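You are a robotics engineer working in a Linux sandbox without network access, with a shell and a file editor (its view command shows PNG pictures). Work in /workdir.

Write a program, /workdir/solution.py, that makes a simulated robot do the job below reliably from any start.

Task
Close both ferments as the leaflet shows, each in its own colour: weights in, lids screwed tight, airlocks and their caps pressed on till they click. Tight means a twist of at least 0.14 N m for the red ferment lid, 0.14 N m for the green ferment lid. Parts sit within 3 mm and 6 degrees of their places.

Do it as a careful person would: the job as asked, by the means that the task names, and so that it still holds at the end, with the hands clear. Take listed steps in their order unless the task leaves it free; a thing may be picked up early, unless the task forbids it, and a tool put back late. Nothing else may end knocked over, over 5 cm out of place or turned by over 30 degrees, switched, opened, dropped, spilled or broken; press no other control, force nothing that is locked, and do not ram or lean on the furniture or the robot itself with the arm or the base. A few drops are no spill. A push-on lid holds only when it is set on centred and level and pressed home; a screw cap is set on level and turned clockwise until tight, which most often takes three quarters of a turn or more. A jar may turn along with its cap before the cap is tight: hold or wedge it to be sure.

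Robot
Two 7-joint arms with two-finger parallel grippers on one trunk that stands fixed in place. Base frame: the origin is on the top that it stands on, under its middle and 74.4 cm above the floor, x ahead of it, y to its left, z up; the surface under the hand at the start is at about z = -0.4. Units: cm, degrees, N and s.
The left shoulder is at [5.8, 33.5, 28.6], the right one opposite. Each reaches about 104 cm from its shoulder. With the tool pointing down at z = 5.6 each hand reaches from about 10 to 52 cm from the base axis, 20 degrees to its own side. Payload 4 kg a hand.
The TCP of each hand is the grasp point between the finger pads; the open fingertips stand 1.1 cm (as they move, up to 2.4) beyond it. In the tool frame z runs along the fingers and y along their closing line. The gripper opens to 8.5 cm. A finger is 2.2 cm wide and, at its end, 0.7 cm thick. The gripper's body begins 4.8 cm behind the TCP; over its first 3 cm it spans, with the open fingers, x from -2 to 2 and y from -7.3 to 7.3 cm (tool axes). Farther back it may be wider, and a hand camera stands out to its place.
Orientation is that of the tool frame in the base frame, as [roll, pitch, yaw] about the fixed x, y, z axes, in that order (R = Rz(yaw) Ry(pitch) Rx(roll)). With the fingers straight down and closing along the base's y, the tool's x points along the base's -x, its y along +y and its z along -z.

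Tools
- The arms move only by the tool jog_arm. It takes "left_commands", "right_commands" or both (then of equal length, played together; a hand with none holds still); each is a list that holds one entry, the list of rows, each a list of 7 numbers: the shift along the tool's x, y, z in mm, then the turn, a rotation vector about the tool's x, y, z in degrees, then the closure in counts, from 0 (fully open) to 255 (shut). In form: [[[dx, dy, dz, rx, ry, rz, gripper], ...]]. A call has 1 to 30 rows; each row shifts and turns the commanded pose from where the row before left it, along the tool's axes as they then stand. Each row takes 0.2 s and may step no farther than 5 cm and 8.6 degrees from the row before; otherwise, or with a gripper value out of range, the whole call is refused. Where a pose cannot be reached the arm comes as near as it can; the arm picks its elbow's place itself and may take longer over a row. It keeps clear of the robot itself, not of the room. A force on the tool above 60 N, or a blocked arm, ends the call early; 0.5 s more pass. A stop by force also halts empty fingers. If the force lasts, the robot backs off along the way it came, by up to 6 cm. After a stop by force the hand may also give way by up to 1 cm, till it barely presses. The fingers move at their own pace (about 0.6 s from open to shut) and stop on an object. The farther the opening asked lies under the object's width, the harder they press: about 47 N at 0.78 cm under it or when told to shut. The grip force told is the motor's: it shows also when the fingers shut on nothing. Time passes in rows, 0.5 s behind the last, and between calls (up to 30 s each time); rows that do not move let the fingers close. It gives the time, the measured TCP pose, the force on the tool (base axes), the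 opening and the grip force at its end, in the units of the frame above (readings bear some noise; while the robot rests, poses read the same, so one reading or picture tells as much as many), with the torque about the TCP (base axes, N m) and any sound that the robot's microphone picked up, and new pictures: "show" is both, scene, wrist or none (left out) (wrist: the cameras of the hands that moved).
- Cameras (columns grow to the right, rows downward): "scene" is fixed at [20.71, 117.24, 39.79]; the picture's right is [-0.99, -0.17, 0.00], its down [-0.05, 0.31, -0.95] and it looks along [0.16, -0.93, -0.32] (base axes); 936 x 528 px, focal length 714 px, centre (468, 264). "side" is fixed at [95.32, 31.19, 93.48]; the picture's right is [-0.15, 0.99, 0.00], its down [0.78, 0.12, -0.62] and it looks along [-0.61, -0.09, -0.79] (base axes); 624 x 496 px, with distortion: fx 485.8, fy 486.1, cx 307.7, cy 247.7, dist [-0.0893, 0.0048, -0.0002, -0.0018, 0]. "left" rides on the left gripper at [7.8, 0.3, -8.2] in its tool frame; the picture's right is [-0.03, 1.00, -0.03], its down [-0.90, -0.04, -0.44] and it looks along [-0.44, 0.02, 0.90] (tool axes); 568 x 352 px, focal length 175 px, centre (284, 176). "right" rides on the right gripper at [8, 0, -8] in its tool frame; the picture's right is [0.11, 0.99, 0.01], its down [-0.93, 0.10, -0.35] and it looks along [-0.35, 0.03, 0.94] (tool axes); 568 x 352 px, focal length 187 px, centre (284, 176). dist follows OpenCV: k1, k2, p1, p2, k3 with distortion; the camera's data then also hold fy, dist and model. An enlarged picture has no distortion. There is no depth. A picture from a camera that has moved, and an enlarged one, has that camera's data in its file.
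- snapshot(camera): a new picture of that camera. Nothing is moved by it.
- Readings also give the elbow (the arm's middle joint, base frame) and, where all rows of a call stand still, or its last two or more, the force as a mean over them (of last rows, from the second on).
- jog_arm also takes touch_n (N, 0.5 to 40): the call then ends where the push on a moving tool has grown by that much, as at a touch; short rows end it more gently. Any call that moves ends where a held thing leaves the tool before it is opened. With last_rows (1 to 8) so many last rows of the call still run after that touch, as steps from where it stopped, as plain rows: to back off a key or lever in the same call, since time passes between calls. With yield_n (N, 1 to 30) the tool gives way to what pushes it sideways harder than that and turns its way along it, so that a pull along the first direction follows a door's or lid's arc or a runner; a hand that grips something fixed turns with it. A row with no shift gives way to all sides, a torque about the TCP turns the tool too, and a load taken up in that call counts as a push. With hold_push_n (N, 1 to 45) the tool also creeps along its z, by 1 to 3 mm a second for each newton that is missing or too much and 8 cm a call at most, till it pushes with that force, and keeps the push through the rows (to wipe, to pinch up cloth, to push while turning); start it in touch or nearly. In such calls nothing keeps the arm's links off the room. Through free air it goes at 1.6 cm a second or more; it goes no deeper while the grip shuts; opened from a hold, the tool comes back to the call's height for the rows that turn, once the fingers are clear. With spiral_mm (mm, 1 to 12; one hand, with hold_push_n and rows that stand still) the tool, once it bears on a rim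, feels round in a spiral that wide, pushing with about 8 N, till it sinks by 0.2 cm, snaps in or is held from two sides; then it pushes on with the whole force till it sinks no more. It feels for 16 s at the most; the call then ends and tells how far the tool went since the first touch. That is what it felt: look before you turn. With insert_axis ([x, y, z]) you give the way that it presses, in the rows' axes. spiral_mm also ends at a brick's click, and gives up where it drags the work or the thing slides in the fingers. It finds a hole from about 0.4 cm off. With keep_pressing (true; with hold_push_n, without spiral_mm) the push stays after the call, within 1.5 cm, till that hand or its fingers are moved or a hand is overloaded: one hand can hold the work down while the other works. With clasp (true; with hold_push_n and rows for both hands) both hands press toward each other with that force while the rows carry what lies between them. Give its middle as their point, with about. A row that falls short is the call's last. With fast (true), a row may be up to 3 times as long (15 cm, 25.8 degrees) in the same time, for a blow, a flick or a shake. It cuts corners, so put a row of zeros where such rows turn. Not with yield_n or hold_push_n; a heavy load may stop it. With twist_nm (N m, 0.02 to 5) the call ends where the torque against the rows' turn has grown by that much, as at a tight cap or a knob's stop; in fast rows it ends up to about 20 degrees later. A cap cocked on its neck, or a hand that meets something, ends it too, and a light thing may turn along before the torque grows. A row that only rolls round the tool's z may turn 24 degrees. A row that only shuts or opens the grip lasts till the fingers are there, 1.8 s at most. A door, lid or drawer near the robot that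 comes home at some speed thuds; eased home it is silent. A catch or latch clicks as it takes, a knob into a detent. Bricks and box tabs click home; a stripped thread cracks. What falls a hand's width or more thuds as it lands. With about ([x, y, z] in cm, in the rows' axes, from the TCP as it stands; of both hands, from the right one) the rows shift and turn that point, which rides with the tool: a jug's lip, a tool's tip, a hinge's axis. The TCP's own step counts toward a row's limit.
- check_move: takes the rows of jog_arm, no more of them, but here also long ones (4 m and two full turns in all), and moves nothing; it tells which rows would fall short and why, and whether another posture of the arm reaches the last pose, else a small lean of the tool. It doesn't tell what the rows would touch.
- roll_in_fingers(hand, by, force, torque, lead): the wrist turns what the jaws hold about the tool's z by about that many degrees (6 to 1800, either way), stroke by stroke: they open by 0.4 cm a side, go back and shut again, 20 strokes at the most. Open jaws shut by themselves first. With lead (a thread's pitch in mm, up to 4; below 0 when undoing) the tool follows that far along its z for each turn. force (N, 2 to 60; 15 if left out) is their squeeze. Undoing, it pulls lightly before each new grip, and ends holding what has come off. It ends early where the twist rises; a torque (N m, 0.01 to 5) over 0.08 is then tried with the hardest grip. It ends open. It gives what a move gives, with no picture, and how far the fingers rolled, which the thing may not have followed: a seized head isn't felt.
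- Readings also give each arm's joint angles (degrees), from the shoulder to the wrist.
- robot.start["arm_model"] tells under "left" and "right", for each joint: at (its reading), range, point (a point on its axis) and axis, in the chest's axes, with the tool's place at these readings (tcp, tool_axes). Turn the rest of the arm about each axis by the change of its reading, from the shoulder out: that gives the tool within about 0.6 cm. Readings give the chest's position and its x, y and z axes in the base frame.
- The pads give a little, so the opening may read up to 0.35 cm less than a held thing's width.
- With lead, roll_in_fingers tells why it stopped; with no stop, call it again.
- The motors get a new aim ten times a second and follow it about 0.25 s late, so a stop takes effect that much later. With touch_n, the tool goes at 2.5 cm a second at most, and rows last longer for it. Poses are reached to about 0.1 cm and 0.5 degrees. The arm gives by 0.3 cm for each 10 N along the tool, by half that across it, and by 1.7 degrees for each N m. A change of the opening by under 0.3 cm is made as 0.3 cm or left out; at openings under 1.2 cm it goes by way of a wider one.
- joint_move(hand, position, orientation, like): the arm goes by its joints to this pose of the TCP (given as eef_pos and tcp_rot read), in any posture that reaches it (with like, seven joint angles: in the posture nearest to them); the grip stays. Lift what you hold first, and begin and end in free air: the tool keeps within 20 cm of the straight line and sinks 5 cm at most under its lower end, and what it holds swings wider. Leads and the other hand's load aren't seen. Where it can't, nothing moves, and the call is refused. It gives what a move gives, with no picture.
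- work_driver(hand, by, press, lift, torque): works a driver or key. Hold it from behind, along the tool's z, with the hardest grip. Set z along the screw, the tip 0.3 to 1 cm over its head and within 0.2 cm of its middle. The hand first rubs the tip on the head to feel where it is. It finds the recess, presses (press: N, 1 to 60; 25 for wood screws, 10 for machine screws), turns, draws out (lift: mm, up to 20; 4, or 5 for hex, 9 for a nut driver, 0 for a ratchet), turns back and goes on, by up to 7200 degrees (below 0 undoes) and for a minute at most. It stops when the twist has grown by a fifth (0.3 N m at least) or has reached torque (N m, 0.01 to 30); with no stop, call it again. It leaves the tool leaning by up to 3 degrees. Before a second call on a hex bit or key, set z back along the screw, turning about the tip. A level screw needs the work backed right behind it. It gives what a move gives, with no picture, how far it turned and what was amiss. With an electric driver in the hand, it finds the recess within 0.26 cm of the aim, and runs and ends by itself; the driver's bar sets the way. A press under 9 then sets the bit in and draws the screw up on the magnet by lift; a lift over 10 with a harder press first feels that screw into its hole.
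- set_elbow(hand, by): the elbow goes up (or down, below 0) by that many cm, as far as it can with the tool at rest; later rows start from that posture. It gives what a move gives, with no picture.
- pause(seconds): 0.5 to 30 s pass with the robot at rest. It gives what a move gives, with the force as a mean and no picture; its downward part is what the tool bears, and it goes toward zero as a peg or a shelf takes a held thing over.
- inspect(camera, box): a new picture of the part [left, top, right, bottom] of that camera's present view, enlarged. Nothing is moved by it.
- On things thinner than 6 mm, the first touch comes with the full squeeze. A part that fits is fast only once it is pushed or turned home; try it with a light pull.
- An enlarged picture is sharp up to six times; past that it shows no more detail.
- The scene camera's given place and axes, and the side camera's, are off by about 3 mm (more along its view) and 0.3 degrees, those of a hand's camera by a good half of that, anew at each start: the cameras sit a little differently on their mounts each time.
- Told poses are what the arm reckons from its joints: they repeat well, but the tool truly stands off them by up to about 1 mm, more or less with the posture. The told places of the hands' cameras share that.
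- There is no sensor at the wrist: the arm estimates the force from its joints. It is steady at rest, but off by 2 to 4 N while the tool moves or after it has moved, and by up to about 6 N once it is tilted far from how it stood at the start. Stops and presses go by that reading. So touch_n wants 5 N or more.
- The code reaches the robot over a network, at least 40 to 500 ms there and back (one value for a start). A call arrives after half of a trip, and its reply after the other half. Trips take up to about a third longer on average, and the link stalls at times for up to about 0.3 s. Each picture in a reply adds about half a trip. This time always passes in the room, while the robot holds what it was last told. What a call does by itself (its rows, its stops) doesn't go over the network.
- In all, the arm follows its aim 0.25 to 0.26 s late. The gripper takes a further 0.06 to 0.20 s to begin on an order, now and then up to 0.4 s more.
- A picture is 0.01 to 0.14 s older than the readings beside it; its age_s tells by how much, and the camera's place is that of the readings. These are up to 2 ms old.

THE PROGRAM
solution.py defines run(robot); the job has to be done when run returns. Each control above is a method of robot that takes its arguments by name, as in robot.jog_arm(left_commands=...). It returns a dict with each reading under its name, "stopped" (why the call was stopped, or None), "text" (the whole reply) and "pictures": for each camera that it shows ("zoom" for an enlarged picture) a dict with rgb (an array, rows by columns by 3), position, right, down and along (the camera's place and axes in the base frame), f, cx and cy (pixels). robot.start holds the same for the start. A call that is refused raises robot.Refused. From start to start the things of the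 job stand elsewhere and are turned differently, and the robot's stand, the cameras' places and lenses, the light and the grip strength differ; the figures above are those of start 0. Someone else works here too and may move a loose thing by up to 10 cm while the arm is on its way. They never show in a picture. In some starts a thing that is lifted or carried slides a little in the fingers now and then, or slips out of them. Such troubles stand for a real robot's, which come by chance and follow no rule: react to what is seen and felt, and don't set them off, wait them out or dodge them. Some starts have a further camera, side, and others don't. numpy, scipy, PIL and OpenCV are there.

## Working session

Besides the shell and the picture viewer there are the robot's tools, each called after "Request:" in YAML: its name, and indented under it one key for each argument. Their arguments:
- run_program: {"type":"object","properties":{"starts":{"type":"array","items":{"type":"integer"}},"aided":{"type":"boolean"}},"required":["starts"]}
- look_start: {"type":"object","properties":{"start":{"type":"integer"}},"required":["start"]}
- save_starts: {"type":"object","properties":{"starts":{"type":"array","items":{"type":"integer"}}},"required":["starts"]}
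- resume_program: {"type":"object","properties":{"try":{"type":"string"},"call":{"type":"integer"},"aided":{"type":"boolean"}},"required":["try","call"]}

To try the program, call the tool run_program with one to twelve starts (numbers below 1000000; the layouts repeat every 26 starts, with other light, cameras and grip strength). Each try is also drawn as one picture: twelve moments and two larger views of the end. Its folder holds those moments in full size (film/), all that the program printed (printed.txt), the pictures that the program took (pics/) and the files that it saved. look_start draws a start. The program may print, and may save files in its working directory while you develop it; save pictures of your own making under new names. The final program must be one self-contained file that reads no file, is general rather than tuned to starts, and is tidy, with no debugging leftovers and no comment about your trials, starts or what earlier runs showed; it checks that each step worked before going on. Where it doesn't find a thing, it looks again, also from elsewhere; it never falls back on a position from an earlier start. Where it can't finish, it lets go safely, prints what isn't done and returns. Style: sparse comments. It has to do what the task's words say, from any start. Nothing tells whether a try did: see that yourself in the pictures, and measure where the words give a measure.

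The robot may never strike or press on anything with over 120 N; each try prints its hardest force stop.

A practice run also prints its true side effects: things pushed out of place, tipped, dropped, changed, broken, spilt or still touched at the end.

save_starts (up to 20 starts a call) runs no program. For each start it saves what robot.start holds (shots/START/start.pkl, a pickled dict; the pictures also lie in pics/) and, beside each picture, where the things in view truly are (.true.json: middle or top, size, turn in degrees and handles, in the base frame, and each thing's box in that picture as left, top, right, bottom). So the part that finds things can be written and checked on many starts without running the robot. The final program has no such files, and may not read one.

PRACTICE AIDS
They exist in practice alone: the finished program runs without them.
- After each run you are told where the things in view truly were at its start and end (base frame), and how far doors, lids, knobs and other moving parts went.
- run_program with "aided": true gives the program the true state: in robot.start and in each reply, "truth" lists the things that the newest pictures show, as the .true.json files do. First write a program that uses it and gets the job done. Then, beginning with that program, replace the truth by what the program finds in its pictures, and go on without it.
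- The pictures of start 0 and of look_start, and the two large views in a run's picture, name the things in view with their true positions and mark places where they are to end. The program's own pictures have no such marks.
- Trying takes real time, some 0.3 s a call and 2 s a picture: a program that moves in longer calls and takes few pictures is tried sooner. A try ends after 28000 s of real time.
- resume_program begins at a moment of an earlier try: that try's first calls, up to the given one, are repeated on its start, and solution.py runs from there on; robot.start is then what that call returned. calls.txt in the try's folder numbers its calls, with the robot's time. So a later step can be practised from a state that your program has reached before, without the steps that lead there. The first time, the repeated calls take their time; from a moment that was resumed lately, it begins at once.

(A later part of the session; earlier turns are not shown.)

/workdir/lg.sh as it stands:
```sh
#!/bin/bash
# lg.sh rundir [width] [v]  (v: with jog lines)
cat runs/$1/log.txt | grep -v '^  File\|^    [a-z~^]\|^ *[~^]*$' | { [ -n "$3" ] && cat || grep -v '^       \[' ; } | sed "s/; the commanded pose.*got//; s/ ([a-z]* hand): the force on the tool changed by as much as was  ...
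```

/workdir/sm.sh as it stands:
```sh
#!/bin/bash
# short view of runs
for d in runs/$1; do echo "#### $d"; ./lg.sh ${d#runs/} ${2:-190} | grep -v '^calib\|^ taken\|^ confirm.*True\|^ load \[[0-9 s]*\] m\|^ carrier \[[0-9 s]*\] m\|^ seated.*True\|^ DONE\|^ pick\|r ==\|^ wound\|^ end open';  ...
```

```bash
cd /workdir; ./sm.sh '022*'; ./lg.sh 022_start11 240 | head -90
```

```text
#### runs/022_start11
[85 114s] survey table -0.45 stand [31.61 21.08 -0.45] 2
 green weight NONE
 green bell at [32.11 -6.17 2.49] tilt 8.8 err [ 0.01 0.23 -0.11] true tilt 0
[278 461s] survey table -0.39 stand [31.76 21.06 -0.39] 2
 green weight at [56.41 22.79 2.2 ] tilt 94.2 err [26.21 -3.71 -8. ] true tilt 0
 HUNT [278 461s] green weight at [56.41 22.79 2.2 ] tilt 94.2 err [26.21 -3.71 -8. ] true tilt 0
 confirm [287 513s] False [0.38, 0.27] m 0.12 0.38 0.50 at [56.41 22.79 2.2 ] tilt 94.2 err [26.21 -3.71 -8. ] true tilt 0 
Setback: the green weight is not where it was.
 seek ('at [67.69 21.93 1.27] tilt 99.3 err [37.49 -4.57 -8.93] true tilt 0', 0.38) [([30.2, 26.5, 10.2], 0), ([22.7, -24.4, 2.1], 0)]
[368 627s] survey table -0.34 stand [31.72 21.09 -0.34] 2
 green weight at [ 58.21 -16.61 0.82] tilt 130.6 err [35.51 7.79 -1.28] true tilt 0
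 HUNT [368 627s] green weight at [ 58.21 -16.61 0.82] tilt 130.6 err [35.51 7.79 -1.28] true tilt 0
 confirm [378 681s] False [0.29, 0.26] m 0.21 0.35 0.18 at [ 58.21 -16.61 0.82] tilt 130.6 err [35.51 7.79 -1.28] true tilt 0 
Setback: the green weight is not where it was.
 seek ('at [ 63.46 -29.46 2.08] tilt 91.7 err [40.76 -5.06 -0.02] true tilt 0', 0.29) [([30.2, 26.5, 10.2], 0), ([22.7, -24.4, 2.1], 0)]
[469 825s] survey table -0.36 stand [31.74 21.05 -0.36] 2
 green weight NONE
Setback: the green weight is not in sight.
[543 956s] survey table -0.36 stand [31.73 21.03 -0.36] 2
 green weight NONE
Setback: the green weight is not in sight.
[617 1087s] survey table -0.43 stand [31.73 21.09 -0.43] 2
 green weight NONE
Setback: the green weight is not in sight.
[691 1216s] survey table -0.37 stand [31.77 21.06 -0.37] 2
 green weight at [61.8 56.17 2.77] tilt 110.9 err [31.6 29.67 -7.43] true tilt 0
 HUNT [691 1216s] green weight at [61.8 56.17 2.77] tilt 110.9 err [31.6 29.67 -7.43] true tilt 0
 confirm [698 1260s] False [0.25, 0.24] m 0.20 0.25 0.19 at [61.8 56.17 2.77] tilt 110.9 err [31.6 29.67 -7.43] true tilt 0 
Setback: the green weight is not where it was.
 tight [771 1394s] [0.17 0.04] turned 450.00
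 tight [800 1447s] [0.38 0.04] turned 450.00
Not done: green weight, green ferment's lid, green ferment's airlock, green ferment's bell, green ferment's cap.
[904 1634s] END 2194.00
#### runs/022_start12
[85 118s] survey table -0.10 stand [ 23.86 -12.94 -0.1 ] 2
 tight [283 496s] [0.41 0. ] turned 449.00
 tight [362 657s] [ 0.39 -0.01] turned 448.00
 ends [426 783s] at [40.64 35.62 0.95] tilt 87.1 err [-0.06 0.12 0.05] true tilt 89 [0.85, 0.74]
Both ferments are closed.
[614 1131s] END 1603.34
#### runs/022_start13
[84 81s] survey table -0.28 stand [ 30.58 -15.22 -0.28] 2
 green bell at [ 33.9 -36.11 2.75] tilt 8.0 err [0.3 0.19 0.05] true tilt 0
 tight [302 439s] [0.32 0.01] turned 449.00
 tight [371 550s] [ 0.46 -0.05] turned 449.00
 ends [451 676s] at [12.9 15.45 0.84] tilt 87.3 err [ 0.2 -0.05 0.24] true tilt 89 [0.89, 0.76]
Both ferments are closed.
[637 962s] END 1442.81
#### runs/022_start14
[86 86s] survey table -0.04 stand [20.64 9.04 -0.04] 2
 red cap at [12.27 58.67 1.67] tilt 37.6 err [ 0.17 -0.03 -0.03] true tilt 0
 tight [327 474s] [0.34 0.13] turned 450.00
 tight [391 570s] [0.33 0.03] turned 450.00
 confirm [396 580s] False [0.12, 0.16] m 0.10 0.17 0.16 at [28.12 50.72 2.68] tilt 89.0 err [-10.98 -3.08 1.18] true tilt 90 
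Setback: the red airlock is not where it was.
 seek ('at [39.23 53.9 1.41] tilt 89.2 err [ 0.13 0.1 -0.09] true tilt 90', 0.62) [([39.1, 53.8, 1.5], 90)]
 HUNT [405 591s] red airlock at [39.23 53.9 1.41] tilt 89.2 err [ 0.13 0.1 -0.09] true tilt 90
Setback: the red bell has moved.
 seek ('at [18.17 58.32 2.74] tilt 0.1 err [ 0.07 0.02 -0.26] true tilt 0', 0.88) [([18.1, 58.3, 3.0], 0), ([41.9, -11.7, 3.0], 0)]
 HUNT [489 715s] red bell at [18.17 58.32 2.74] tilt 0.1 err [ 0.07 0.02 -0.26] true tilt 0
Both ferments are closed.
[628 900s] END 1340.66
#### runs/022_start15
[84 101s] survey table -0.40 stand [ 19.4 -10.48 -0.4 ] 2
 tight [296 477s] [0.37 0.03] turned 450.00
Setback: the green lid has moved.
 seek ('at [ 24.04 -45.96 1.88] tilt 0.2 err [ 0.04 -0.06 0.18] true tilt 0', 0.91) [([24.0, -45.9, 1.7], 0)]
 HUNT [317 519s] green lid at [ 24.04 -45.96 1.88] tilt 0.2 err [ 0.04 -0.06 0.18] true tilt 0
 tight [404 676s] [0.37 0.08] turned 449.00
Both ferments are closed.
[630 1082s] END 1560.54
#### runs/022_start6
[85 104s] survey table -0.78 stand [ 23.66 -11.4 -0.78] 2
 SWING [86 138s] [26.13 16. 45.04] [29.32 25.83 23.6 ] [ 68.28 49.63 -0. 42.69 0.05 88.07 -38.27] [ 77.6 37.6 19.1 27.1 -3. 117.5 -44. ]
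 tight [298 482s] [0.39 0. ] turned 449.00
 tight [382 644s] [0.4 0.02] turned 450.00
Both ferments are closed.
[613 1051s] END 1528.97
[86 138s] r 16  [26.13 16.   45.04] F [ 0.6 -1.1  0.7] Mz 0.03 w 8.53 0.10 j7 -44 ['right hand out of reach, approached as far as the arm can: row 11 (row 11: joint 6 at its end (1 is at the shoulder); short by 3.0 cm and 5.0 degrees)']
#### runs/022_start9
[85 83s] survey table -0.55 stand [ 23.01 -10.03 -0.55] 2
 tight [289 418s] [ 0.4 -0.02] turned 450.00
 tight [353 523s] [0.39 0.05] turned 450.00
 ends [428 636s] at [39.81 32.52 0.55] tilt 88.6 err [ 0.01 -0.08 0.15] true tilt 89 [0.81, 0.7]
Both ferments are closed.
[665 1005s] END 1485.65
calib left [-0.15 0.1 0.25] m 0.88
calib right [-0.03 -0.19 0.02] m 0.86
[85 114s] survey table -0.45 stand [31.61 21.08 -0.45] 2
 green weight NONE
 green bell at [32.11 -6.17 2.49] tilt 8.8 err [ 0.01 0.23 -0.11] true tilt 0
[85 114s] 277r == red jar
 confirm [94 164s] True [0.48, 0.46] m 0.41 0.49 0.47 at [52.43 39.76 4.84] tilt 56.1 err [ 0.03 -0.04 -0.06] true tilt 57 
 pick [95 168s] left cost 1.73 lean 54.00 tooltilt 2.07 open 8.20 [ 1. 34. 14. 95. -9. 54. -150.]
 taken m 0.46
 carrier [108 193s] m 0.70 0.68 moved [ 0.02 0.01 -0.06] 
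 load [110 195s] m 0.60 0.59 0.60 moved [ 0.02 -0.03 0.07] 1.78 at [29.76 26.31 10.93] tilt 1.6 err [-0.24 -0.09 -0.07] true tilt 1
 seated [121 215s] True m 0.53 [0.15 0. 0. ]
 DONE [121 215s] true foot on carrier [ 0.25 -0.05 0.36] tilt 0 yaw -178.00 None
[121 215s] 413r == green jar
 confirm [128 229s] True [0.7, 0.36] m 0.70 0.63 0.70 at [ 31.93 -24.97 6.42] tilt 0.0 err [ 0.03 -0.07 -0.08] true tilt 0 
 pick [129 233s] left cost 0.40 lean 0.00 tooltilt 0.00 open 8.20 [65. 51. -2. 51. 2. 78. -7.]
 taken m 0.64
 carrier [140 251s] m 0.70 0.71 moved [ 0.08 -0.09 0.13] 
 load [142 254s] m 0.43 0.47 0.44 moved [ 0.01 0.02 -0.02] 0.15 at [34.18 15.91 11.03] tilt 0.2 err [ 0.08 0.01 -0.07] true tilt 0
 seated [153 272s] True m 0.76 [-0.05 0.1 -0.02]
 DONE [153 272s] true foot on carrier [-0.04 0.06 0.23] tilt 0 yaw -79.00 None
[153 272s] 489r == red weight
 confirm [159 287s] True [0.82, 0.73] m 0.73 0.82 0.79 at [31.85 39.68 1.71] tilt 34.8 err [ 0.05 -0.02 -0.09] true tilt 36 
 pick [160 294s] left cost 4.00 lean 40.00 tooltilt 6.87 open 3.58 STAGE [-17. 18. 0. 127. -3. 42. -55.]
 taken m 0.72
 load [168 304s] m 0.80 0.68 0.66 moved [-0.17 0.01 0.08] 5.81 at [31.88 39.66 6.66] tilt 28.7 err [-0.02 -0.04 -0.04] true tilt 32
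 confirm [178 322s] True [0.86, 0.84] m 0.85 0.84 0.85 at [33.42 51.04 2.12] tilt 0.0 err [0.02 0.04 0.02] true tilt 0 
 pick [179 325s] left cost 0.34 lean 0.00 tooltilt 0.00 open 3.58 [-43. 19. -11. 123. 6. 39. -2.]
 taken m 0.86
 carrier [191 345s] m 0.64 0.59 moved [ 0.35 -0.02 0.02] at [30.3 26.43 6.66] tilt 0.0 err [ 0.1 0.03 -0.14] true tilt 0
 load [193 348s] m 0.83 0.84 0.83 moved [0.04 0.01 0.03] 0.10 at [30.35 26.48 16.29] tilt 0.1 err [ 0.05 -0.02 -0.01] true tilt 0
 seated [206 367s] True m 0.74 [-0.03 0.08 0.02]
 DONE [206 367s] true foot on carrier [0.1 0. 7.75] tilt 0 yaw 43.00 -178.00
[278 461s] survey table -0.39 stand [31.76 21.06 -0.39] 2
 green weight at [56.41 22.79 2.2 ] tilt 94.2 err [26.21 -3.71 -8. ] true tilt 0
 HUNT [278 461s] green weight at [56.41 22.79 2.2 ] tilt 94.2 err [26.21 -3.71 -8. ] true tilt 0
[278 461s] 781r == green weight
 confirm [287 513s] False [0.38, 0.27] m 0.12 0.38 0.50 at [56.41 22.79 2.2 ] tilt 94.2 err [26.21 -3.71 -8. ] true tilt 0 
Setback: the green weight is not where it was.
 seek ('at [67.69 21.93 1.27] tilt 99.3 err [37.49 -4.57 -8.93] true tilt 0', 0.38) [([30.2, 26.5, 10.2], 0), ([22.7, -24.4, 2.1], 0)]
[368 627s] survey table -0.34 stand [31.72 21.09 -0.34] 2
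 green weight at [ 58.21 -16.61 0.82] tilt 130.6 err [35.51 7.79 -1.28] true tilt 0
 HUNT [368 627s] green weight at [ 58.21 -16.61 0.82] tilt 130.6 err [35.51 7.79 -1.28] true tilt 0
[368 627s] 985r == green weight
 confirm [378 681s] False [0.29, 0.26] m 0.21 0.35 0.18 at [ 58.21 -16.61 0.82] tilt 130.6 err [35.51 7.79 -1.28] true tilt 0 
Setback: the green weight is not where it was.
 seek ('at [ 63.46 -29.46 2.08] tilt 91.7 err [40.76 -5.06 -0.02] true tilt 0', 0.29) [([30.2, 26.5, 10.2], 0), ([22.7, -24.4, 2.1], 0)]
[469 825s] survey table -0.36 stand [31.74 21.05 -0.36] 2
 green weight NONE
Setback: the green weight is not in sight.
[543 956s] survey table -0.36 stand [31.73 21.03 -0.36] 2
 green weight NONE
Setback: the green weight is not in sight.
[617 1087s] survey table -0.43 stand [31.73 21.09 -0.43] 2
 green weight NONE
Setback: the green weight is not in sight.
[691 1216s] survey table -0.37 stand [31.77 21.06 -0.37] 2
 green weight at [61.8 56.17 2.77] tilt 110.9 err [31.6 29.67 -7.43] true tilt 0
 HUNT [691 1216s] green weight at [61.8 56.17 2.77] tilt 110.9 err [31.6 29.67 -7.43] true tilt 0
[691 1216s] 1671r == green weight
 confirm [698 1260s] False [0.25, 0.24] m 0.20 0.25 0.19 at [61.8 56.17 2.77] tilt 110.9 err [31.6 29.67 -7.43] true tilt 0 
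Setback: the green weight is not where it was.
[700 1264s] 1709r == red lid
 confirm [704 1268s] True [0.88, 0.36] m 0.87 0.86 0.87 at [35.06 62.31 1.81] tilt 0.0 err [-0.04 0.01 0.11] true tilt 0 
 pick [705 1271s] left cost 0.54 lean 0.00 tooltilt 0.00 open 8.30 [-46. 29. -1. 109. 1. 42. -76.]
 taken m 0.87
 carrier [718 1292s] m 0.53 0.52 moved [ 0.04 0.12 -0.02] at [30.18 26.55 6.76] tilt 0.0 err [ 0.08 0.05 -0.04] true tilt 0
 load [720 1295s] m 0.87 0.86 0.86 moved [ 0.05 -0.02 0.07] 0.02 at [30.19 26.45 15.96] tilt 0.3 err [ 0.09 -0.05 0.06] true tilt 0
 wound 439.00
 tight [771 1394s] [0.17 0.04] turned 450.00
 wound 450.00
 tight [800 1447s] [0.38 0.04] turned 450.00
 DONE [800 1447s] true foot on carrier [ 0. 0. 10.25] tilt 0 yaw -104.00 -133.00
[800 1447s] 1964r == red airlock
 confirm [806 1465s] True [0.67, 0.49] m 0.49 0.67 0.61 at [20.94 51.63 1.08] tilt 89.8 err [ 0.04 0.03 -0.02] true tilt 90 
 pick [807 1467s] left cost 3.65 lean 90.00 tooltilt 15.00 open 5.40 [-32. 21. -0. 132. 15. 40. -61.]
 taken m 0.62
 carrier [818 1485s] m 0.91 0.90 moved [0.01 0.14 0.03] at [30.2 26.68 12.26] tilt 0.0 err [-0. -0.02 -0.04] true tilt 0
 load [820 1487s] m 0.65 0.64 0.65 moved [-0.05 -0.02 -0.02] 0.16 at [30.16 26.66 20.06] tilt 0.2 err [-0.04 -0.04 -0.04] true tilt 0
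 DONE [840 1527s] true foot on carrier [0. 0. 0.75] tilt 0 yaw -5.00 -104.00
[840 1527s] 2056r == red bell
 confirm [844 1534s] True [0.86, 0.59] m 0.59 0.86 0.86 at [39.43 58.98 2.57] tilt 0.0 err [ 0.03 -0.02 -0.03] true tilt 0 open -0.81 m 0.59 0.86
 pick [845 1536s] left cost 0.30 lean 0.00 tooltilt 0.00 open 4.30 [-28. 27. 14. 106. -8. 47. 1.]
 taken m 0.86
 carrier [855 1552s] m 0.82 0.83 moved [ 0. -0.07 -0.06] at [30.2 26.61 16.23] tilt 0.0 err [-0. 0.01 -0.07] true tilt 0
 load [857 1555s] m 0.59 0.61 0.76 moved [ 0.07 -0. 0.02] 0.68 at [30.33 26.6 24.92] tilt 0.7 err [ 0.03 0. -0.08] true tilt 1
 seated [871 1575s] True m 0.66 [0.03 0.07 0. ]
 DONE [871 1575s] true foot on carrier [0. 0.1 3.25] tilt 0 yaw -113.00 -5.00
[871 1575s] 2119r == red cap
 confirm [875 1582s] True [0.82, 0.46] m 0.44 0.82 0.83 at [47.4 58.99 1.51] tilt 0.0 err [ 0. -0.01 0.11] true tilt 0 open -1.01 m 0.44 0.82
```

```bash
cd /workdir && cat src/40_hand.py src/50_plan.py
```

```text
# ---------------------------------------------------------------- one arm

class Hand:
    """One arm with its gripper and camera. `held` is the pose of its `part` in the tool frame."""

    def __init__(self, robot, readings, side):
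        self.robot, self.readings, self.side = robot, readings, side
        self.chain = Chain(readings['arm_model'][side], readings['chest position'], readings['chest axes'])
        self.mirror = np.array([1, np.sign(self.chain.shoulder[1]), 1])
        picture = readings['pictures'][side]
        self.mount = self.pose.inverse() @ camera_of(picture)
        self.f, self.centre = picture['f'], np.array([picture['cx'], picture['cy']])
        self.correction, self.opening = ORIGIN, OPEN
        self.other = self.part = self.held = None
        self.clicked = False

    def read(self, name):
        return np.array(self.readings[f'{self.side}_{name}'])

    @property
    def pose(self):
        return Pose(self.read('eef_pos'), Rotation.from_euler('xyz', self.read('tcp_rot'), degrees=True).as_matrix())

    @property
    def load(self):
        return self.pose @ self.held

    @property
    def width(self):
        return float(self.read('gripper_width'))

    @property
    def posture(self):
        return self.chain.nearest(self.pose, self.read('joint angles'))[0]

    @property
    def room(self):
        """How far the wrist can still turn clockwise."""
        return 160 - self.read('joint angles')[6] * np.sign(self.chain.axes[6] @ self.chain.rot[:, 2])

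    @property
    def cloud(self):
        """Points on the gripper and its load, in the tool frame."""
        load = [self.held.place(self.part.shape.cloud)] if self.part else []
        return np.vstack(tool_blocks(max(self.width, self.opening)) + load)

    def note(self, reply):
        self.readings.update(reply)
        self.clicked |= bool(re.search('heard:.*(snap|click)', reply['text']))
        if self.part and ('left the tool' in reply['text'] or self.width < self.opening + 0.12):
            part = self.part
            part.pose, self.part, self.held = self.load, None, None
            raise Dropped(f'the {part} slipped out')
        return reply['stopped']

    def jog(self, steps, **options):
        """Play rows of shifts and turns; return why they stopped early, if they did."""
        closure = round(255 * (1 - np.clip(self.opening / OPEN, 0, 1)))
        rows = [[*map(float, step), closure] for step in steps]
        for first in range(0, len(rows), 30):
            if stop := self.note(self.robot.jog_arm(**{f'{self.side}_commands': [rows[first:first + 30]]}, **options)):
                return stop
        return None

    def follow(self, path, **options):
        """Play a path whose first pose stands for the present one."""
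        starts = Pose(np.vstack([self.pose.p, path.p[1:-1]]), np.concatenate([[self.pose.rot], path.rot[1:-1]]))
        steps = starts.inverse() @ path[1:]
        return self.jog(np.c_[10 * steps.p, Rotation.from_matrix(steps.rot).as_rotvec(degrees=True)], **options)

    def line(self, goal, speed=15.0, **options):
        start = self.pose
        spin = Rotation.from_matrix(start.rot.T @ goal.rot).as_rotvec(degrees=True)
        shares = np.linspace(0, 1, 2 + int(max(norm(goal.p - start.p) / speed / 0.2, norm(spin) / 8)))[:, None]
        turns = Rotation.from_rotvec(shares * spin, degrees=True).as_matrix()
        return self.follow(Pose(start.p + shares * (goal.p - start.p), start.rot @ turns), **options)

    def swing_to(self, goal, posture):
        """Go by the joints, where rows don't lead; the arm stays put if it finds no way."""
        angles = Rotation.from_matrix(goal.rot @ turn(Y, 0.01)).as_euler('xyz', degrees=True)
        with contextlib.suppress(self.robot.Refused):
            self.note(self.robot.joint_move(hand=self.side, position=goal.p.tolist(), orientation=angles.tolist(),
                                            like=posture.tolist()))

    def wind_back(self, room):
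        for _ in range(2):
            if (back := room - self.room) > 10:
                rows = int(back / 20) + 1
                self.jog([[0, 0, 0, 0, 0, -back / rows]] * rows)

    def trim(self, goal):
        """Go straight to the goal, and take up what is left of the move."""
        for _ in range(3):
            if not self.pose.near(goal, 0.04, 0.3):
                self.line(goal, 6)
        if not self.pose.near(goal, 0.3, 2):
            raise Setback(f'the {self.side} hand is kept from its place')

    def grip(self, opening):
        self.opening = min(opening, OPEN)
        self.jog(np.zeros((1, 6)))

    def release(self, opening):
        if self.part:
            self.part.pose = self.load
        self.part = self.held = None
        self.grip(opening)

    def enlarge(self, middle, zoom):
        size = np.rint(2 * self.centre / zoom)
        corner = np.clip(np.rint(middle - size / 2), 0, 2 * self.centre - size)
        box = [int(value) for value in (*corner, *(corner + size))]
        return self.robot.inspect(camera=self.side, box=box)['pictures']['zoom']

    def picture_of(self, cloud):
        local = (self.pose @ self.mount).inverse().place(cloud)
        pixels = self.f * local[:, :2] / np.maximum(local[:, 2:], 1) + self.centre
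        low, high = pixels.min(0), pixels.max(0)
        return self.enlarge((low + high) / 2, np.clip((2 * self.centre / (high - low)).min(), 1.2, 5.5))

    def view(self, picture, with_load=False):
        """The picture with the gripper masked out, and with_load its part too."""
        view = View(picture, self.correction)
        for block in tool_blocks(self.width)[:9]:
            view.hide(self.pose.place(block))
        if self.part and with_load:
            for r, low, high in self.part.shape.body:
                view.hide(self.load.place(np.vstack([circle(r + 0.1, low - 0.1), circle(r + 0.1, high)])))
        return view

    def look(self, shape, pose, margin=1.2, with_load=True):
        cloud = (pose.place(shape.cloud)[:, None] + circle(margin, 0, 6)).reshape(-1, 3)
        return self.view(self.picture_of(cloud), with_load)

    def would_see(self, tools, points):
        """Which points would be in the picture with the tool at each of these poses."""
        camera, (columns, rows) = self.pose @ self.mount, 2 * self.centre.astype(int)
        blank = dict(zip(('right', 'down', 'along'), camera.rot.T), position=camera.p, f=self.f,
                     cx=self.centre[0], cy=self.centre[1], rgb=np.zeros((rows, columns, 3)))
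        return self.view(blank, True).shows((self.pose @ tools.inverse()).place(points))

    def snapshot(self):
        return self.view(self.robot.snapshot(camera=self.side)['pictures'][self.side])

    def panorama(self):
        middles = self.centre * grid([0.685, 1.315], [0.333, 0.953])
        return self.view(stitch([self.enlarge(middle, 3) for middle in middles]))

    def calibrate(self):
        self.grip(OPEN)
        pads = [self.pose.place(grid([-2, 2], side * np.array([3.5, 5.8]), [-2, 2])) for side in (1, -1)]
        correction, match = camera_correction(self.pose, [View(self.picture_of(pad)) for pad in pads])
        if match > 0.7:
            self.correction = correction
# ---------------------------------------------------------------- choosing grasps and ways

YAWS = np.arange(0, 360, 15)
DETOUR, TOO_COSTLY = 3, 7


@dataclass
class Grasp:
    """A way to hold a part: `held` is its pose in the tool frame; direct ones allow fitting it."""
    held: Pose
    width: float
    direct: bool
    cost: float


def grasps(kind, width, height, depth, leans, direct, cost=0.0):
    """Grasps with the axis, at this height, lying depth behind the fingertips and leaning off the tool."""
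    found = []
    for lean in {wrap(sign * lean) for lean in leans for sign in (1, -1)}:
        tool = Pose(height * UP, DOWN @ turn(Y, lean)).advanced(depth - reach(width))
        if SHAPES[kind].distance(tool.place(np.vstack(tool_blocks(width)[8:]))).min() > 0.4:
            found.append(Grasp(tool.inverse(), width, direct, cost + 0.5 * min(abs(lean) / 60, 1.5)))
    return found


GRASPS = {
    'jar': (grasps('jar', 6.0, 7.2, 0, [0], True) + grasps('jar', 6.0, 7.8, 1.3, [15, 30, 45], True, 0.4)
            + grasps('jar', 6.0, 6.8, 1.3, range(45, 95, 9), True, 0.3)
            + grasps('jar', 6.0, 5.5, 1.3, range(45, 95, 9), True) + grasps('jar', 6.0, 3.0, 1.3, [120, 140], False)),
    'weight': (grasps('weight', 1.38, 1.75, 0, [0], True) + grasps('weight', 1.38, 2.3, 0.5, [20, 40, 60], False)
               + grasps('weight', 4.3, 0.6, 0.4, range(0, 181, 20), False, 0.3)),
    'lid': grasps('lid', 6.1, 0.3, 0, [0], True) + grasps('lid', 6.1, 0.9, 0.4, range(20, 181, 10), False),
    'airlock': (grasps('airlock', 3.2, 5.5, 0, [0], True) + grasps('airlock', 3.2, 6.0, 0.9, range(15, 91, 15), True)
                + grasps('airlock', 3.2, 4.5, 0.9, [105, 125, 145], False)),
    'bell': (grasps('bell', 2.1, 2.6, 0, [0], True) + grasps('bell', 2.1, 3.1, 0.6, range(15, 91, 15), True)
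             + grasps('bell', 2.1, 3.0, 0.3, [45, 60], True, 0.3)
             + grasps('bell', 2.1, 1.2, 0.6, [90, 115, 140], False)),
    'cap': grasps('cap', 3.82, 0.3, 0, [0], True) + grasps('cap', 3.82, 0.7, 0.2, range(20, 181, 10), False),
}
# The tilts at which a part may be set down: up to 55 degrees it settles upright, at 90 it stays lying.
RESTS = {'jar': (0, 8, 90), 'weight': (0, 15, 30, 45, 55), 'lid': (0, 15, 30, 45, 55, 90),
         'airlock': (90,), 'bell': (0, 8, 90), 'cap': (0, 15, 30, 45, 90)}


@dataclass
class Pick:
    hand: Hand
    grasp: Grasp
    tool: Pose
    opening: float
    cost: float
    rest: Pose = None

    @property
    def hover(self):
        return self.tool.advanced(-8)

    def __lt__(self, other):
        return self.cost < other.cost


def pinch(gaps, wanted, weight):
    """The cost of gaps that are narrower than wanted; steep once they close."""
    cost = weight * np.maximum(1 - gaps / wanted, 0) ** 2 + 10 * np.maximum(-gaps, 0)
    return cost.max(-1) + 2 * cost.mean(-1)


def crowding(world, tools, opening, without=()):
    """The cost of how near the tool comes to things at each of these poses."""
    blocks = tool_blocks(opening)
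    gaps, fingers = world.gaps(tools.place(np.vstack(blocks)), without), sum(map(len, blocks[:4]))
    return pinch(gaps[..., :fingers], 0.5, 1.2) + pinch(gaps[..., fingers:], 2.5, 3)


def effort(hand, tools, also=()):
    """The cost of reaching each pose, and the poses in `also` from it in the same posture."""
    chain = hand.chain
    postures = chain.easiest(tools)
    strains = [chain.strain(postures)] + [chain.strain(chain.nearest(other, postures)) for other in also]
    bulges = tools.place(np.array([chain.wrist, chain.wrist / 2, 0.6 * hand.mount.p]))
    beside_other = pinch(norm(bulges[..., :2] - chain.shoulder[:2] * [1, -1]) - 16, 9, 2)
    return np.max(strains, axis=0) + beside_other + np.abs(postures - hand.posture).max(1) / 700


def placings(world, hand, part, held, width, targets, rise):
    """The least cost and its tool pose for bringing a held part down from `rise` to any of the targets."""
    tools = targets @ held.inverse()
    costs = effort(hand, tools, [tools.shifted(rise * UP), tools.advanced(-6)])
    able = costs < TOO_COSTLY
    if able.any():
        without = [other for other in world.parts.values() if other is part or other.fitted
                   and other.kind != 'lid' and norm((other.pose.p - targets.p[0])[:2]) < 1]
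        costs[able] += np.maximum(crowding(world, tools[able], width + 1, without),
                                  crowding(world, tools[able].advanced(-5), width + 1, without))
    return costs.min(), tools[costs.argmin()]


def goal_of(world, part, held, width):
    """Where the part is let go: on its seat, or as near it as the fingers can follow."""
    seat = world.seat(part)
    if part.kind != 'bell':
        return seat
    free_length = held.inverse().place(tool_blocks(width)[0])[:, 2].min()
    return seat.advanced(part.entry - free_length + 0.15)


def fitting(world, hand, part, held, width):
    """The cost and the tool pose of the best way to bring a held part to its seat."""
    return placings(world, hand, part, held, width, goal_of(world, part, held, width).spun(YAWS), part.entry + 5)


def picks(world, hands, part, pose, direct):
    """For each hand and grasp, the best way to take the part at this pose; the cheapest first."""
    found = []
    for hand, grasp in itertools.product(hands, GRASPS[part.kind]):
        if direct and not grasp.direct:
            continue
        tools = Pose(pose.p, any_frame(pose.axis)).spun(YAWS) @ grasp.held.inverse()
        costs = grasp.cost + effort(hand, tools, [tools.advanced(-8), tools.shifted(8 * UP)])
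        costs += 2 * tools.rot[:, 2, 1] ** 2 + 0.004 * norm(pose.p - hand.chain.shoulder)
        able = (costs < TOO_COSTLY) & (tools.axis[:, 2] < 0.1)
        if able.any():
            tools, options = tools[able], []
            costs = costs[able] + crowding(world, tools, grasp.width, [part]) / 2
            for slack, price in ((2.2, 0), (1.1, 0.3)):
                opening = grasp.width + slack
                way = [crowding(world, tools.advanced(-back), opening, [part]) for back in (0, 3, 8)]
                total = costs + price + np.max(way, axis=0)
                options.append(Pick(hand, grasp, tools[total.argmin()], opening, total.min()))
            found.append(min(options))
    return sorted(found)


def direct_pick(world, hands, part, pose):
    """The best pick that takes the part from this pose straight to its seat."""
    best = Pick(None, None, None, 0, 4 * TOO_COSTLY)
    for pick in picks(world, hands, part, pose, True):
        if pick < best:
            pick.cost += fitting(world, pick.hand, part, pick.grasp.held, pick.grasp.width)[0]
            best = min(best, pick)
    return best


def free_spots(world, hand, part):
    """Level places with room to set the part down, each with the cost of going on from there."""
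    hands = [hand, hand.other]
    groups = [board.place(grid(np.arange(-8, 9, 2), np.arange(-5, 6, 2), [THICK])) for board in world.boards]
    groups += [world.stand.place(grid(side * np.arange(0, 25, 3), np.arange(-18, 19, 3), [0])) for side in (1, -1)]
    chosen = []
    for spots in groups:
        around = world.gaps(spots[:, None] + np.vstack([circle(r, 3, 8) for r in (1, 3, 5)]), [part]).min(1)
        tools = Pose(spots + 3 * UP, DOWN)[:, None].spun(YAWS[::6])
        strain = np.min([effort(one, tools.flat).reshape(len(spots), -1) for one in hands], axis=(0, 2))
        room = around + 0.2 * world.gaps(spots + 6 * UP, [part]) - strain - 0.02 * np.abs(spots[:, 0] - 34)
        if around[room.argmax()] > 2:
            spot = spots[room.argmax()]
            chosen.append((spot, direct_pick(world, hands, part, Pose(spot)).cost))
    return chosen


def resting_place(world, hand, part, held, width, spots):
    """The cost, tool pose and final pose of the best way to set a held part down."""
    options = [(np.inf, None, None)]
    for (spot, onward), tilt in itertools.product(spots, RESTS[part.kind]):
        for rot in turn(Y, [tilt, -tilt][:1 + (tilt > 0)]):
            local = Pose(at_height(-rot[:, 2] * part.shape.height / 2, part.shape.underside(rot[:, 2])), rot)
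            cost, tool = placings(world, hand, part, held, width, Pose(spot).spun(YAWS) @ local, 8)
            cost += onward + tilt / 25 + 0.005 * norm(spot - part.pose.p)
            options.append((cost, tool, tool @ held if tilt == 90 else Pose(spot)))
    return min(options, key=lambda option: option[0])


def choose_pick(world, hands, part):
    """The best pick from which the part can be fitted, or else be set down to be taken anew."""
    best = direct_pick(world, hands, part, part.pose)
    if best.cost > DETOUR + 1:
        spots = free_spots(world, hands[0], part)
        for pick in picks(world, hands, part, part.pose, False)[:12]:
            cost, _, pick.rest = resting_place(world, pick.hand, part, pick.grasp.held, pick.grasp.width, spots)
            pick.cost += cost + DETOUR
            best = min(best, pick)
    if best.hand is None:
        raise Setback(f'no way to take the {part}')
    return best


def route(world, hand, goal, posture):
    """Poses that lead to the goal, straight in the joints and raised as far as things require."""
    chain, start, cloud = hand.chain, hand.pose, hand.cloud
    other_arm = hand.other.chain.spine(hand.other.read('joint angles')[None])[0]
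    options = []
    for top in world.table + np.array([0, 14, 20, 27, 35, 45]):
        ends = [Pose(at_height(end.p, max(end.p[2], top)), end.rot) for end in (start, goal)]
        knots = [hand.posture, chain.nearest(ends[0], hand.posture)[0], chain.nearest(ends[1], posture)[0], posture]
        fine = np.vstack([np.linspace(a, b, 40) for a, b in itertools.pairwise(knots)])
        poses = chain.forward(fine)
        steps = poses[:-1].inverse() @ poses[1:]
        rows = np.maximum(norm(steps.p) / 4, np.degrees(Rotation.from_matrix(steps.rot).magnitude()) / 7)
        clock = np.concatenate([[0], np.cumsum(rows + 1e-6)])
        ticks = np.linspace(0, clock[-1], int(clock[-1]) + 2)
        postures = np.stack([np.interp(ticks, clock, joint) for joint in fine.T], 1)
        path, spine = chain.forward(postures), chain.spine(postures)
        gaps = world.gaps(path.place(cloud), [hand.part]).min(1)
        gaps = np.minimum(gaps, norm(spine[:, :, None] - other_arm).min((1, 2)) - 16)
        gaps = np.minimum(gaps, world.gaps(spine[:, 8:16]).min(1) - 2.5)
        cost = pinch(gaps[1:-1, None], 3.5, 3).sum() + 0.1 * len(ticks)
        options.append((cost + np.maximum(-chain.slack(postures), 0).sum(), path))
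    return min(options, key=lambda option: option[0])[1]


def overlooks(hand, point, rings):
    """Tool poses, fingers down, that have the camera on these rings (radius, height) over the point."""
    eyes = point + np.vstack([circle(radius, height, 8) for radius, height in rings])
    tools = Pose(eyes)[:, None] @ ORIGIN.spun(YAWS[::3]) @ Pose(np.zeros(3), DOWN) @ Pose(-hand.mount.p)
    return tools.flat


def vantages(world, hand, shape, pose, tools, count, without):
    """Tool poses, out of these, from which the shape is best seen from different sides."""
    points = pose.place(shape.ring_points)
    eyes = (tools @ hand.mount).p
    seen = hand.would_see(tools, points) & ~world.hides(points, eyes, without)
    costs = effort(hand, tools) + 0.02 * norm(tools.p - tools.p.mean(0)) + 3 * (1 - seen.mean(1))
    costs += pinch(world.gaps(tools.place(hand.cloud), [hand.part]), 3, 4)
    chosen = []
    for _ in range(count):
        chosen.append(costs.argmin())
        costs += 4 * ramp(angle(eyes - pose.p, eyes[chosen[-1]] - pose.p), 24, 5)
        costs += angle(tools.rot[..., 0], tools.rot[chosen[-1], :, 0]) / 300
    return [tools[i] for i in reversed(chosen)]
```

```bash
cd /workdir && cat tmp/t5.py; cat dev/rec.py; ls runs/022_start11 runs/022_start11/pics | head -40; ls dev data* 2>/dev/null
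```

```text
from dev.ds import *
cv2.setNumThreads(1)
for s in map(int,sys.argv[1:]):
    vs,T,d=(load2 if s in NEW else load)(s); t0=time.time(); w=World([np.array([5.8,y,28.6]) for y in(33.5,-33.5)]); w.read_furniture(vs); t1=time.time(); w.read_parts(vs); o=[]
    for p in w.parts.values():
        if p.pose is None: o.append(f'{p} NONE'); continue
        t=min([t for t in T if KN.get(t['name'])==(p.kind,p.colour)],key=lambda t:norm(p.middle-t['centre'])); e=norm(p.middle-t['centre']); ti=angle(p.pose.axis,UP)
        if e>.45 or abs(ti-t['tilt'])>4: o.append(f"{p} e{e:.2f} {ti:.0f}/{t['tilt']};")
    t=[t for t in T if t['name']=='ferment stand'][0]
    if s in NEW: w.read_clutter(np.vstack([surface_points(x,w.table) for x in d]))
    pickle.dump(w,open(f'data/world{s}.pkl','wb'))
    print(s,f'{t1-t0:.0f}s {time.time()-t1:.0f}s',len(w.boards),w.ring('red').p[1]>w.ring('green').p[1],w.stand.p-at_height(t['centre'],t['foot_top_z'][0]),*o,flush=True)
class Rec:
    def __init__(s, robot):
        s._r = robot; s.start = robot.start; s.Refused = robot.Refused; s._f = open('rec.pkl', 'wb'); s.n = 0; s.truth = {}; s._put('start', {}, robot.start)
    def _put(s, name, kw, r):
        for t in r.get('truth', []): s.truth[t['name']] = [u for u in r['truth'] if u['name'] == t['name']]
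        r = dict(r); r['pictures'] = {k: dict(c, rgb=cv2.imencode('.png', c['rgb'])[1]) for k, c in r.get('pictures', {}).items()}
        pickle.dump((name, kw, r), s._f); s._f.flush()
    def __getattr__(s, name):
        def call(**kw):
            s.n += 1
            try: r = getattr(s._r, name)(**kw)
            except s.Refused as e:
                s._put(name, kw, {'refused': str(e)}); print('REFUSED', name, e); raise
            s._put(name, kw, r); return r
        return call
runs/022_start11:
calls.txt
dbg
film
film.png
first.pkl
fits.pkl
log.txt
pics
printed.txt
rec.pkl
solution.py
state_121.pkl
state_153.pkl
state_278.pkl
state_368.pkl
state_691.pkl
state_700.pkl
state_800.pkl
state_840.pkl
state_85.pkl
state_871.pkl

runs/022_start11/pics:
000_left.json
000_left.png
000_right.json
000_right.png
000_scene.json
000_scene.png
000_side.json
000_side.png
014_zoom.json
014_zoom.png
015_zoom.json
015_zoom.png
017_zoom.json
017_zoom.png
018_zoom.json
018_zoom.png
data:
corr0.pkl
corr1.pkl
corr11.pkl
corr12.pkl
corr13.pkl
corr17.pkl
corr19.pkl
corr2.pkl
corr3.pkl
corr4.pkl
corr5.pkl
corr6.pkl
corr7.pkl
corr8.pkl
corr9.pkl
pts10.pkl
pts14.pkl
pts15.pkl
pts18.pkl
pts33.pkl
pts37.pkl
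survey0.pkl
survey1.pkl
survey11.pkl
survey12.pkl
survey13.pkl
survey17.pkl
survey19.pkl
survey2.pkl
survey3.pkl
survey4.pkl
survey5.pkl
survey6.pkl
survey7.pkl
survey8.pkl
survey9.pkl
world0.pkl
world1.pkl
world10.pkl
world11.pkl
world12.pkl
world13.pkl
world14.pkl
world15.pkl
world17.pkl
world18.pkl
world19.pkl
world2.pkl
world3.pkl
world33.pkl
world37.pkl
world4.pkl
world5.pkl
world6.pkl
world7.pkl
world8.pkl
world9.pkl

dev:
base0.py
base1.py
cfg.py
debug.py
drop.py
ds.py
e1.py
e2.py
e3.py
e4.py
e5.py
e6.py
e7.py
flip.py
lint.py
logx.py
meas.py
probe.py
rec.py
rect.py
rect2.py
replay.py
sm.py
survey0.py
survey1.py
t_conf.py
t_held.py
t_seek.py
tq.py
vis0.py
wt.py
```

```bash
cd /workdir && cat dev/ds.py dev/t_seek.py dev/replay.py; head -30 runs/022_start11/calls.txt
```

```text
import os,sys,pickle,time; sys.path.insert(0,'/workdir')
from lib import *
np.set_printoptions(precision=2,suppress=True,linewidth=200)
ALL=[0,1,2,3,4,5,6,7,8,9,11,12,13,17,19]
def dec(t): return dict(t,rgb=cv2.imdecode(t['rgb'],1))
def load(s):
    d=pickle.load(open(f'/workdir/data/survey{s}.pkl','rb')); vs=[]
    fn=f'/workdir/data/corr{s}.pkl'
    if not os.path.exists(fn): pickle.dump({p['side']:camera_correction(Pose(*p['pose']),[View(dec(t)) for t in p['tiles']]) for p in d['pads']},open(fn,'wb'))
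    C=d['C']=pickle.load(open(fn,'rb'))
    for v in d['views']:
        w=View(stitch([dec(t) for t in v['tiles']]),C[v['side']][0]); p,R=v['pose']
        for b in tool_blocks(OPEN)[:9]: w.hide(p+b@R.T)
        w.side=v['side']; vs.append(w)
    return vs,list(d['truth'].values()),d
KN={'chilli jar':('jar','red'),'gherkin jar':('jar','green'),'pickle weight':('weight','pale'),'airlock bell':('bell','pale')}
for c in('red','green'): KN.update({f'{c} ferment lid':('lid',c),f'{c} airlock':('airlock',c),f'{c} airlock cap':('cap',c)})
def crop(v,shape,pose,size=200,span=None,draw=True):
    P,px,n,l=v.trace(shape,pose); lo,hi=px.min(0),px.max(0); c=(lo+hi)/2; h=span or (hi-lo).max()*.65; k=size/2/h
    im=cv2.warpAffine(np.clip(v.rgb,0,255).astype(np.uint8)[...,::-1].copy(),np.c_[np.eye(2)*k,size/2-k*c],(size,size),flags=cv2.INTER_CUBIC)
    if draw:
        for q in px[(l>0)&v.shows(P)]: cv2.circle(im,tuple(int(round(x*16)) for x in (q-c)*k+size/2),14,(255,0,0),-1,cv2.LINE_AA,4)
    return im
def sheet(ims,cols,f='tmp/a.png'):
    ims=list(ims)
    while len(ims)%cols: ims.append(ims[0]*0)
    cv2.imwrite(f,np.vstack([np.hstack(ims[i:i+cols]) for i in range(0,len(ims),cols)]))
def label(im,t): cv2.putText(im,t,(2,12),0,.42,(0,0,0),3); cv2.putText(im,t,(2,12),0,.42,(255,255,255),1); return im
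def readrec(d):
    f=open(d+'/rec.pkl','rb'); R=[]
    while True:
        try: R.append(pickle.load(f))
        except Exception: return R
NEW=[10,14,15,33,37,18]
def load2(s):
    d=f'/workdir/runs/010_start{s}'; R=readrec(d); I=pickle.load(open(d+'/idx.pkl','rb')); vs=[]; tris=[]; T={}
    pic=lambda n:dec(next(iter(R[n][2]['pictures'].values())))
    for r in R:
        for t in r[2].get('truth',[]): T[t['name'],round(t['centre'][1]/8) if t['name'] in('pickle weight','airlock bell') else 0]=t
    def mk(p,c,cl): v=View(p,Pose(*c)); v.clear=cl; return v
    for o in I:
        tris.append([mk(pic(n),o['corr'],cl) for n,cl in o['tri']]); n,cl=o['pan']; vs.append(mk(stitch([pic(k) for k in range(n-3,n+1)]),o['corr'],cl))
    return vs,list(T.values()),tris
def fits(pattern,tag=''):
    import glob
    for fn in sorted(glob.glob(f'/workdir/runs/{pattern}/fits.pkl')):
        f=open(fn,'rb')
        while True:
            try: r=pickle.load(f)
            except Exception: break
            if not r['tag'].startswith(tag): continue
            for k in('pose','prior','tool'): r[k]=r[k] and Pose(r[k]['p'],r[k]['rot'])
            vs=[View(dec(v)) for v in r['views']]
            for v,w in zip(vs,r['views']): v.clear=cv2.imdecode(w['clear'],0)
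            r['views']=vs; r['shape']=r['shape'] or None; r['run']=fn.split('/')[3]; yield r
import sys; sys.path.insert(0,'dev')
from ds import *
import lib,glob,gzip
cv2.setNumThreads(1)
def rich(o):
    if isinstance(o,(list,tuple)): return type(o)(map(rich,o))
    if isinstance(o,np.ndarray) and o.dtype==np.float16: return np.float32(o)
    if isinstance(o,dict):
        d={k:rich(v) for k,v in o.items()}
        if '__cls' not in d: return d
        r=object.__new__(getattr(lib,d.pop('__cls'))); vars(r).update(d); return r
    return o
def world_of(r):
    fs=sorted(glob.glob(f"runs/{r['run']}/state_*.pkl"),key=lambda f:abs(int(f.split('_')[-1][:-4])-r['n']))
    if fs: return rich(pickle.load(gzip.open(fs[0]))['world'])
    return pickle.load(open(f"data/world{r['run'].split('start')[1]}.pkl",'rb'))
def truth_of(r,p,pose):
    nm=[k for k,v in KN.items() if v==(p.kind,p.colour)][0]
    return min(r['truth'][nm],key=lambda t:norm(pose.at(p.shape.height/2)-t['centre']))
def restore(run,n):
    d=rich(pickle.load(gzip.open(f'runs/{run}/state_{n}.pkl'))); first=pickle.load(open(f'runs/{run}/first.pkl','rb'))
    j=Job(type('R',(),dict(start=first))); j.readings.update(d['readings']); j.world=d['world']
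    for h,g in zip(j.hands,d['hands']): vars(h).update(vars(g))
    return j
if __name__=='__main__':
  for r in fits(sys.argv[1],'seek-'+(sys.argv[2] if len(sys.argv)>2 else '')):
    w=world_of(r); p=w.parts[r['part'].split()[0],r['shape']]; p.tries=1; p.false_places=[]; c=r['prior'].at(p.shape.height/2); t0=time.time()
    f=w.seek(p,r['views'],c[:2,None]+[-17,17]); t=truth_of(r,p,r['prior'])
    print(r['run'],r['n'],r['shape'],f and (f.pose.at(p.shape.height/2)-t['centre'],round(angle(f.pose.axis,UP)),round(float(f.match),2)),t['tilt'],f'{time.time()-t0:.0f}s',flush=True)
import sys,os,pickle,runpy,cv2
d=os.path.abspath(sys.argv[1]); f=open(d+'/rec.pkl','rb'); R=[]
while True:
    try: R.append(pickle.load(f))
    except Exception: break
class Rob:
    replay=True
    class Refused(Exception): pass
    def __init__(s): s.n=0; s.truth={}; s.start=s._get()
    def _get(s):
        r=dict(R[s.n][2])
        if 'refused' in r: raise s.Refused(r['refused'])
        for t in r.get('truth',[]): s.truth[t['name']]=[u for u in r['truth'] if u['name']==t['name']]
        r['pictures']={k:dict(c,rgb=cv2.imdecode(c['rgb'],1)) for k,c in r['pictures'].items()}; return r
    def __getattr__(s,name):
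        def call(**kw):
            s.n+=1; assert R[s.n][0]==name,(s.n,name,R[s.n][0]); return s._get()
        return call
sol=os.path.abspath(sys.argv[2]) if len(sys.argv)>2 else d+'/solution.py'
os.makedirs(d+'/replay',exist_ok=True); os.chdir(d+'/replay'); os.system('rm -rf *')
runpy.run_path(sol)['run'](Rob())
1 1.4 s jog_arm
2 2.7 s jog_arm
3 6.8 s jog_arm
4 9.4 s joint_move
5 13.5 s jog_arm
6 15.9 s joint_move
7 17.8 s jog_arm
8 21.9 s jog_arm
9 24.9 s jog_arm
10 25.9 s jog_arm
11 26.3 s inspect
12 26.9 s inspect
13 27.7 s inspect
14 28.3 s inspect
15 28.9 s inspect
16 29.5 s inspect
17 31.5 s jog_arm
18 31.9 s snapshot
19 33.6 s jog_arm
20 34.0 s snapshot
21 35.9 s jog_arm
22 36.3 s snapshot
23 39.3 s jog_arm
24 39.7 s inspect
25 40.3 s inspect
26 40.9 s inspect
27 41.4 s inspect
28 42.9 s jog_arm
29 43.2 s snapshot
30 45.1 s jog_arm
```

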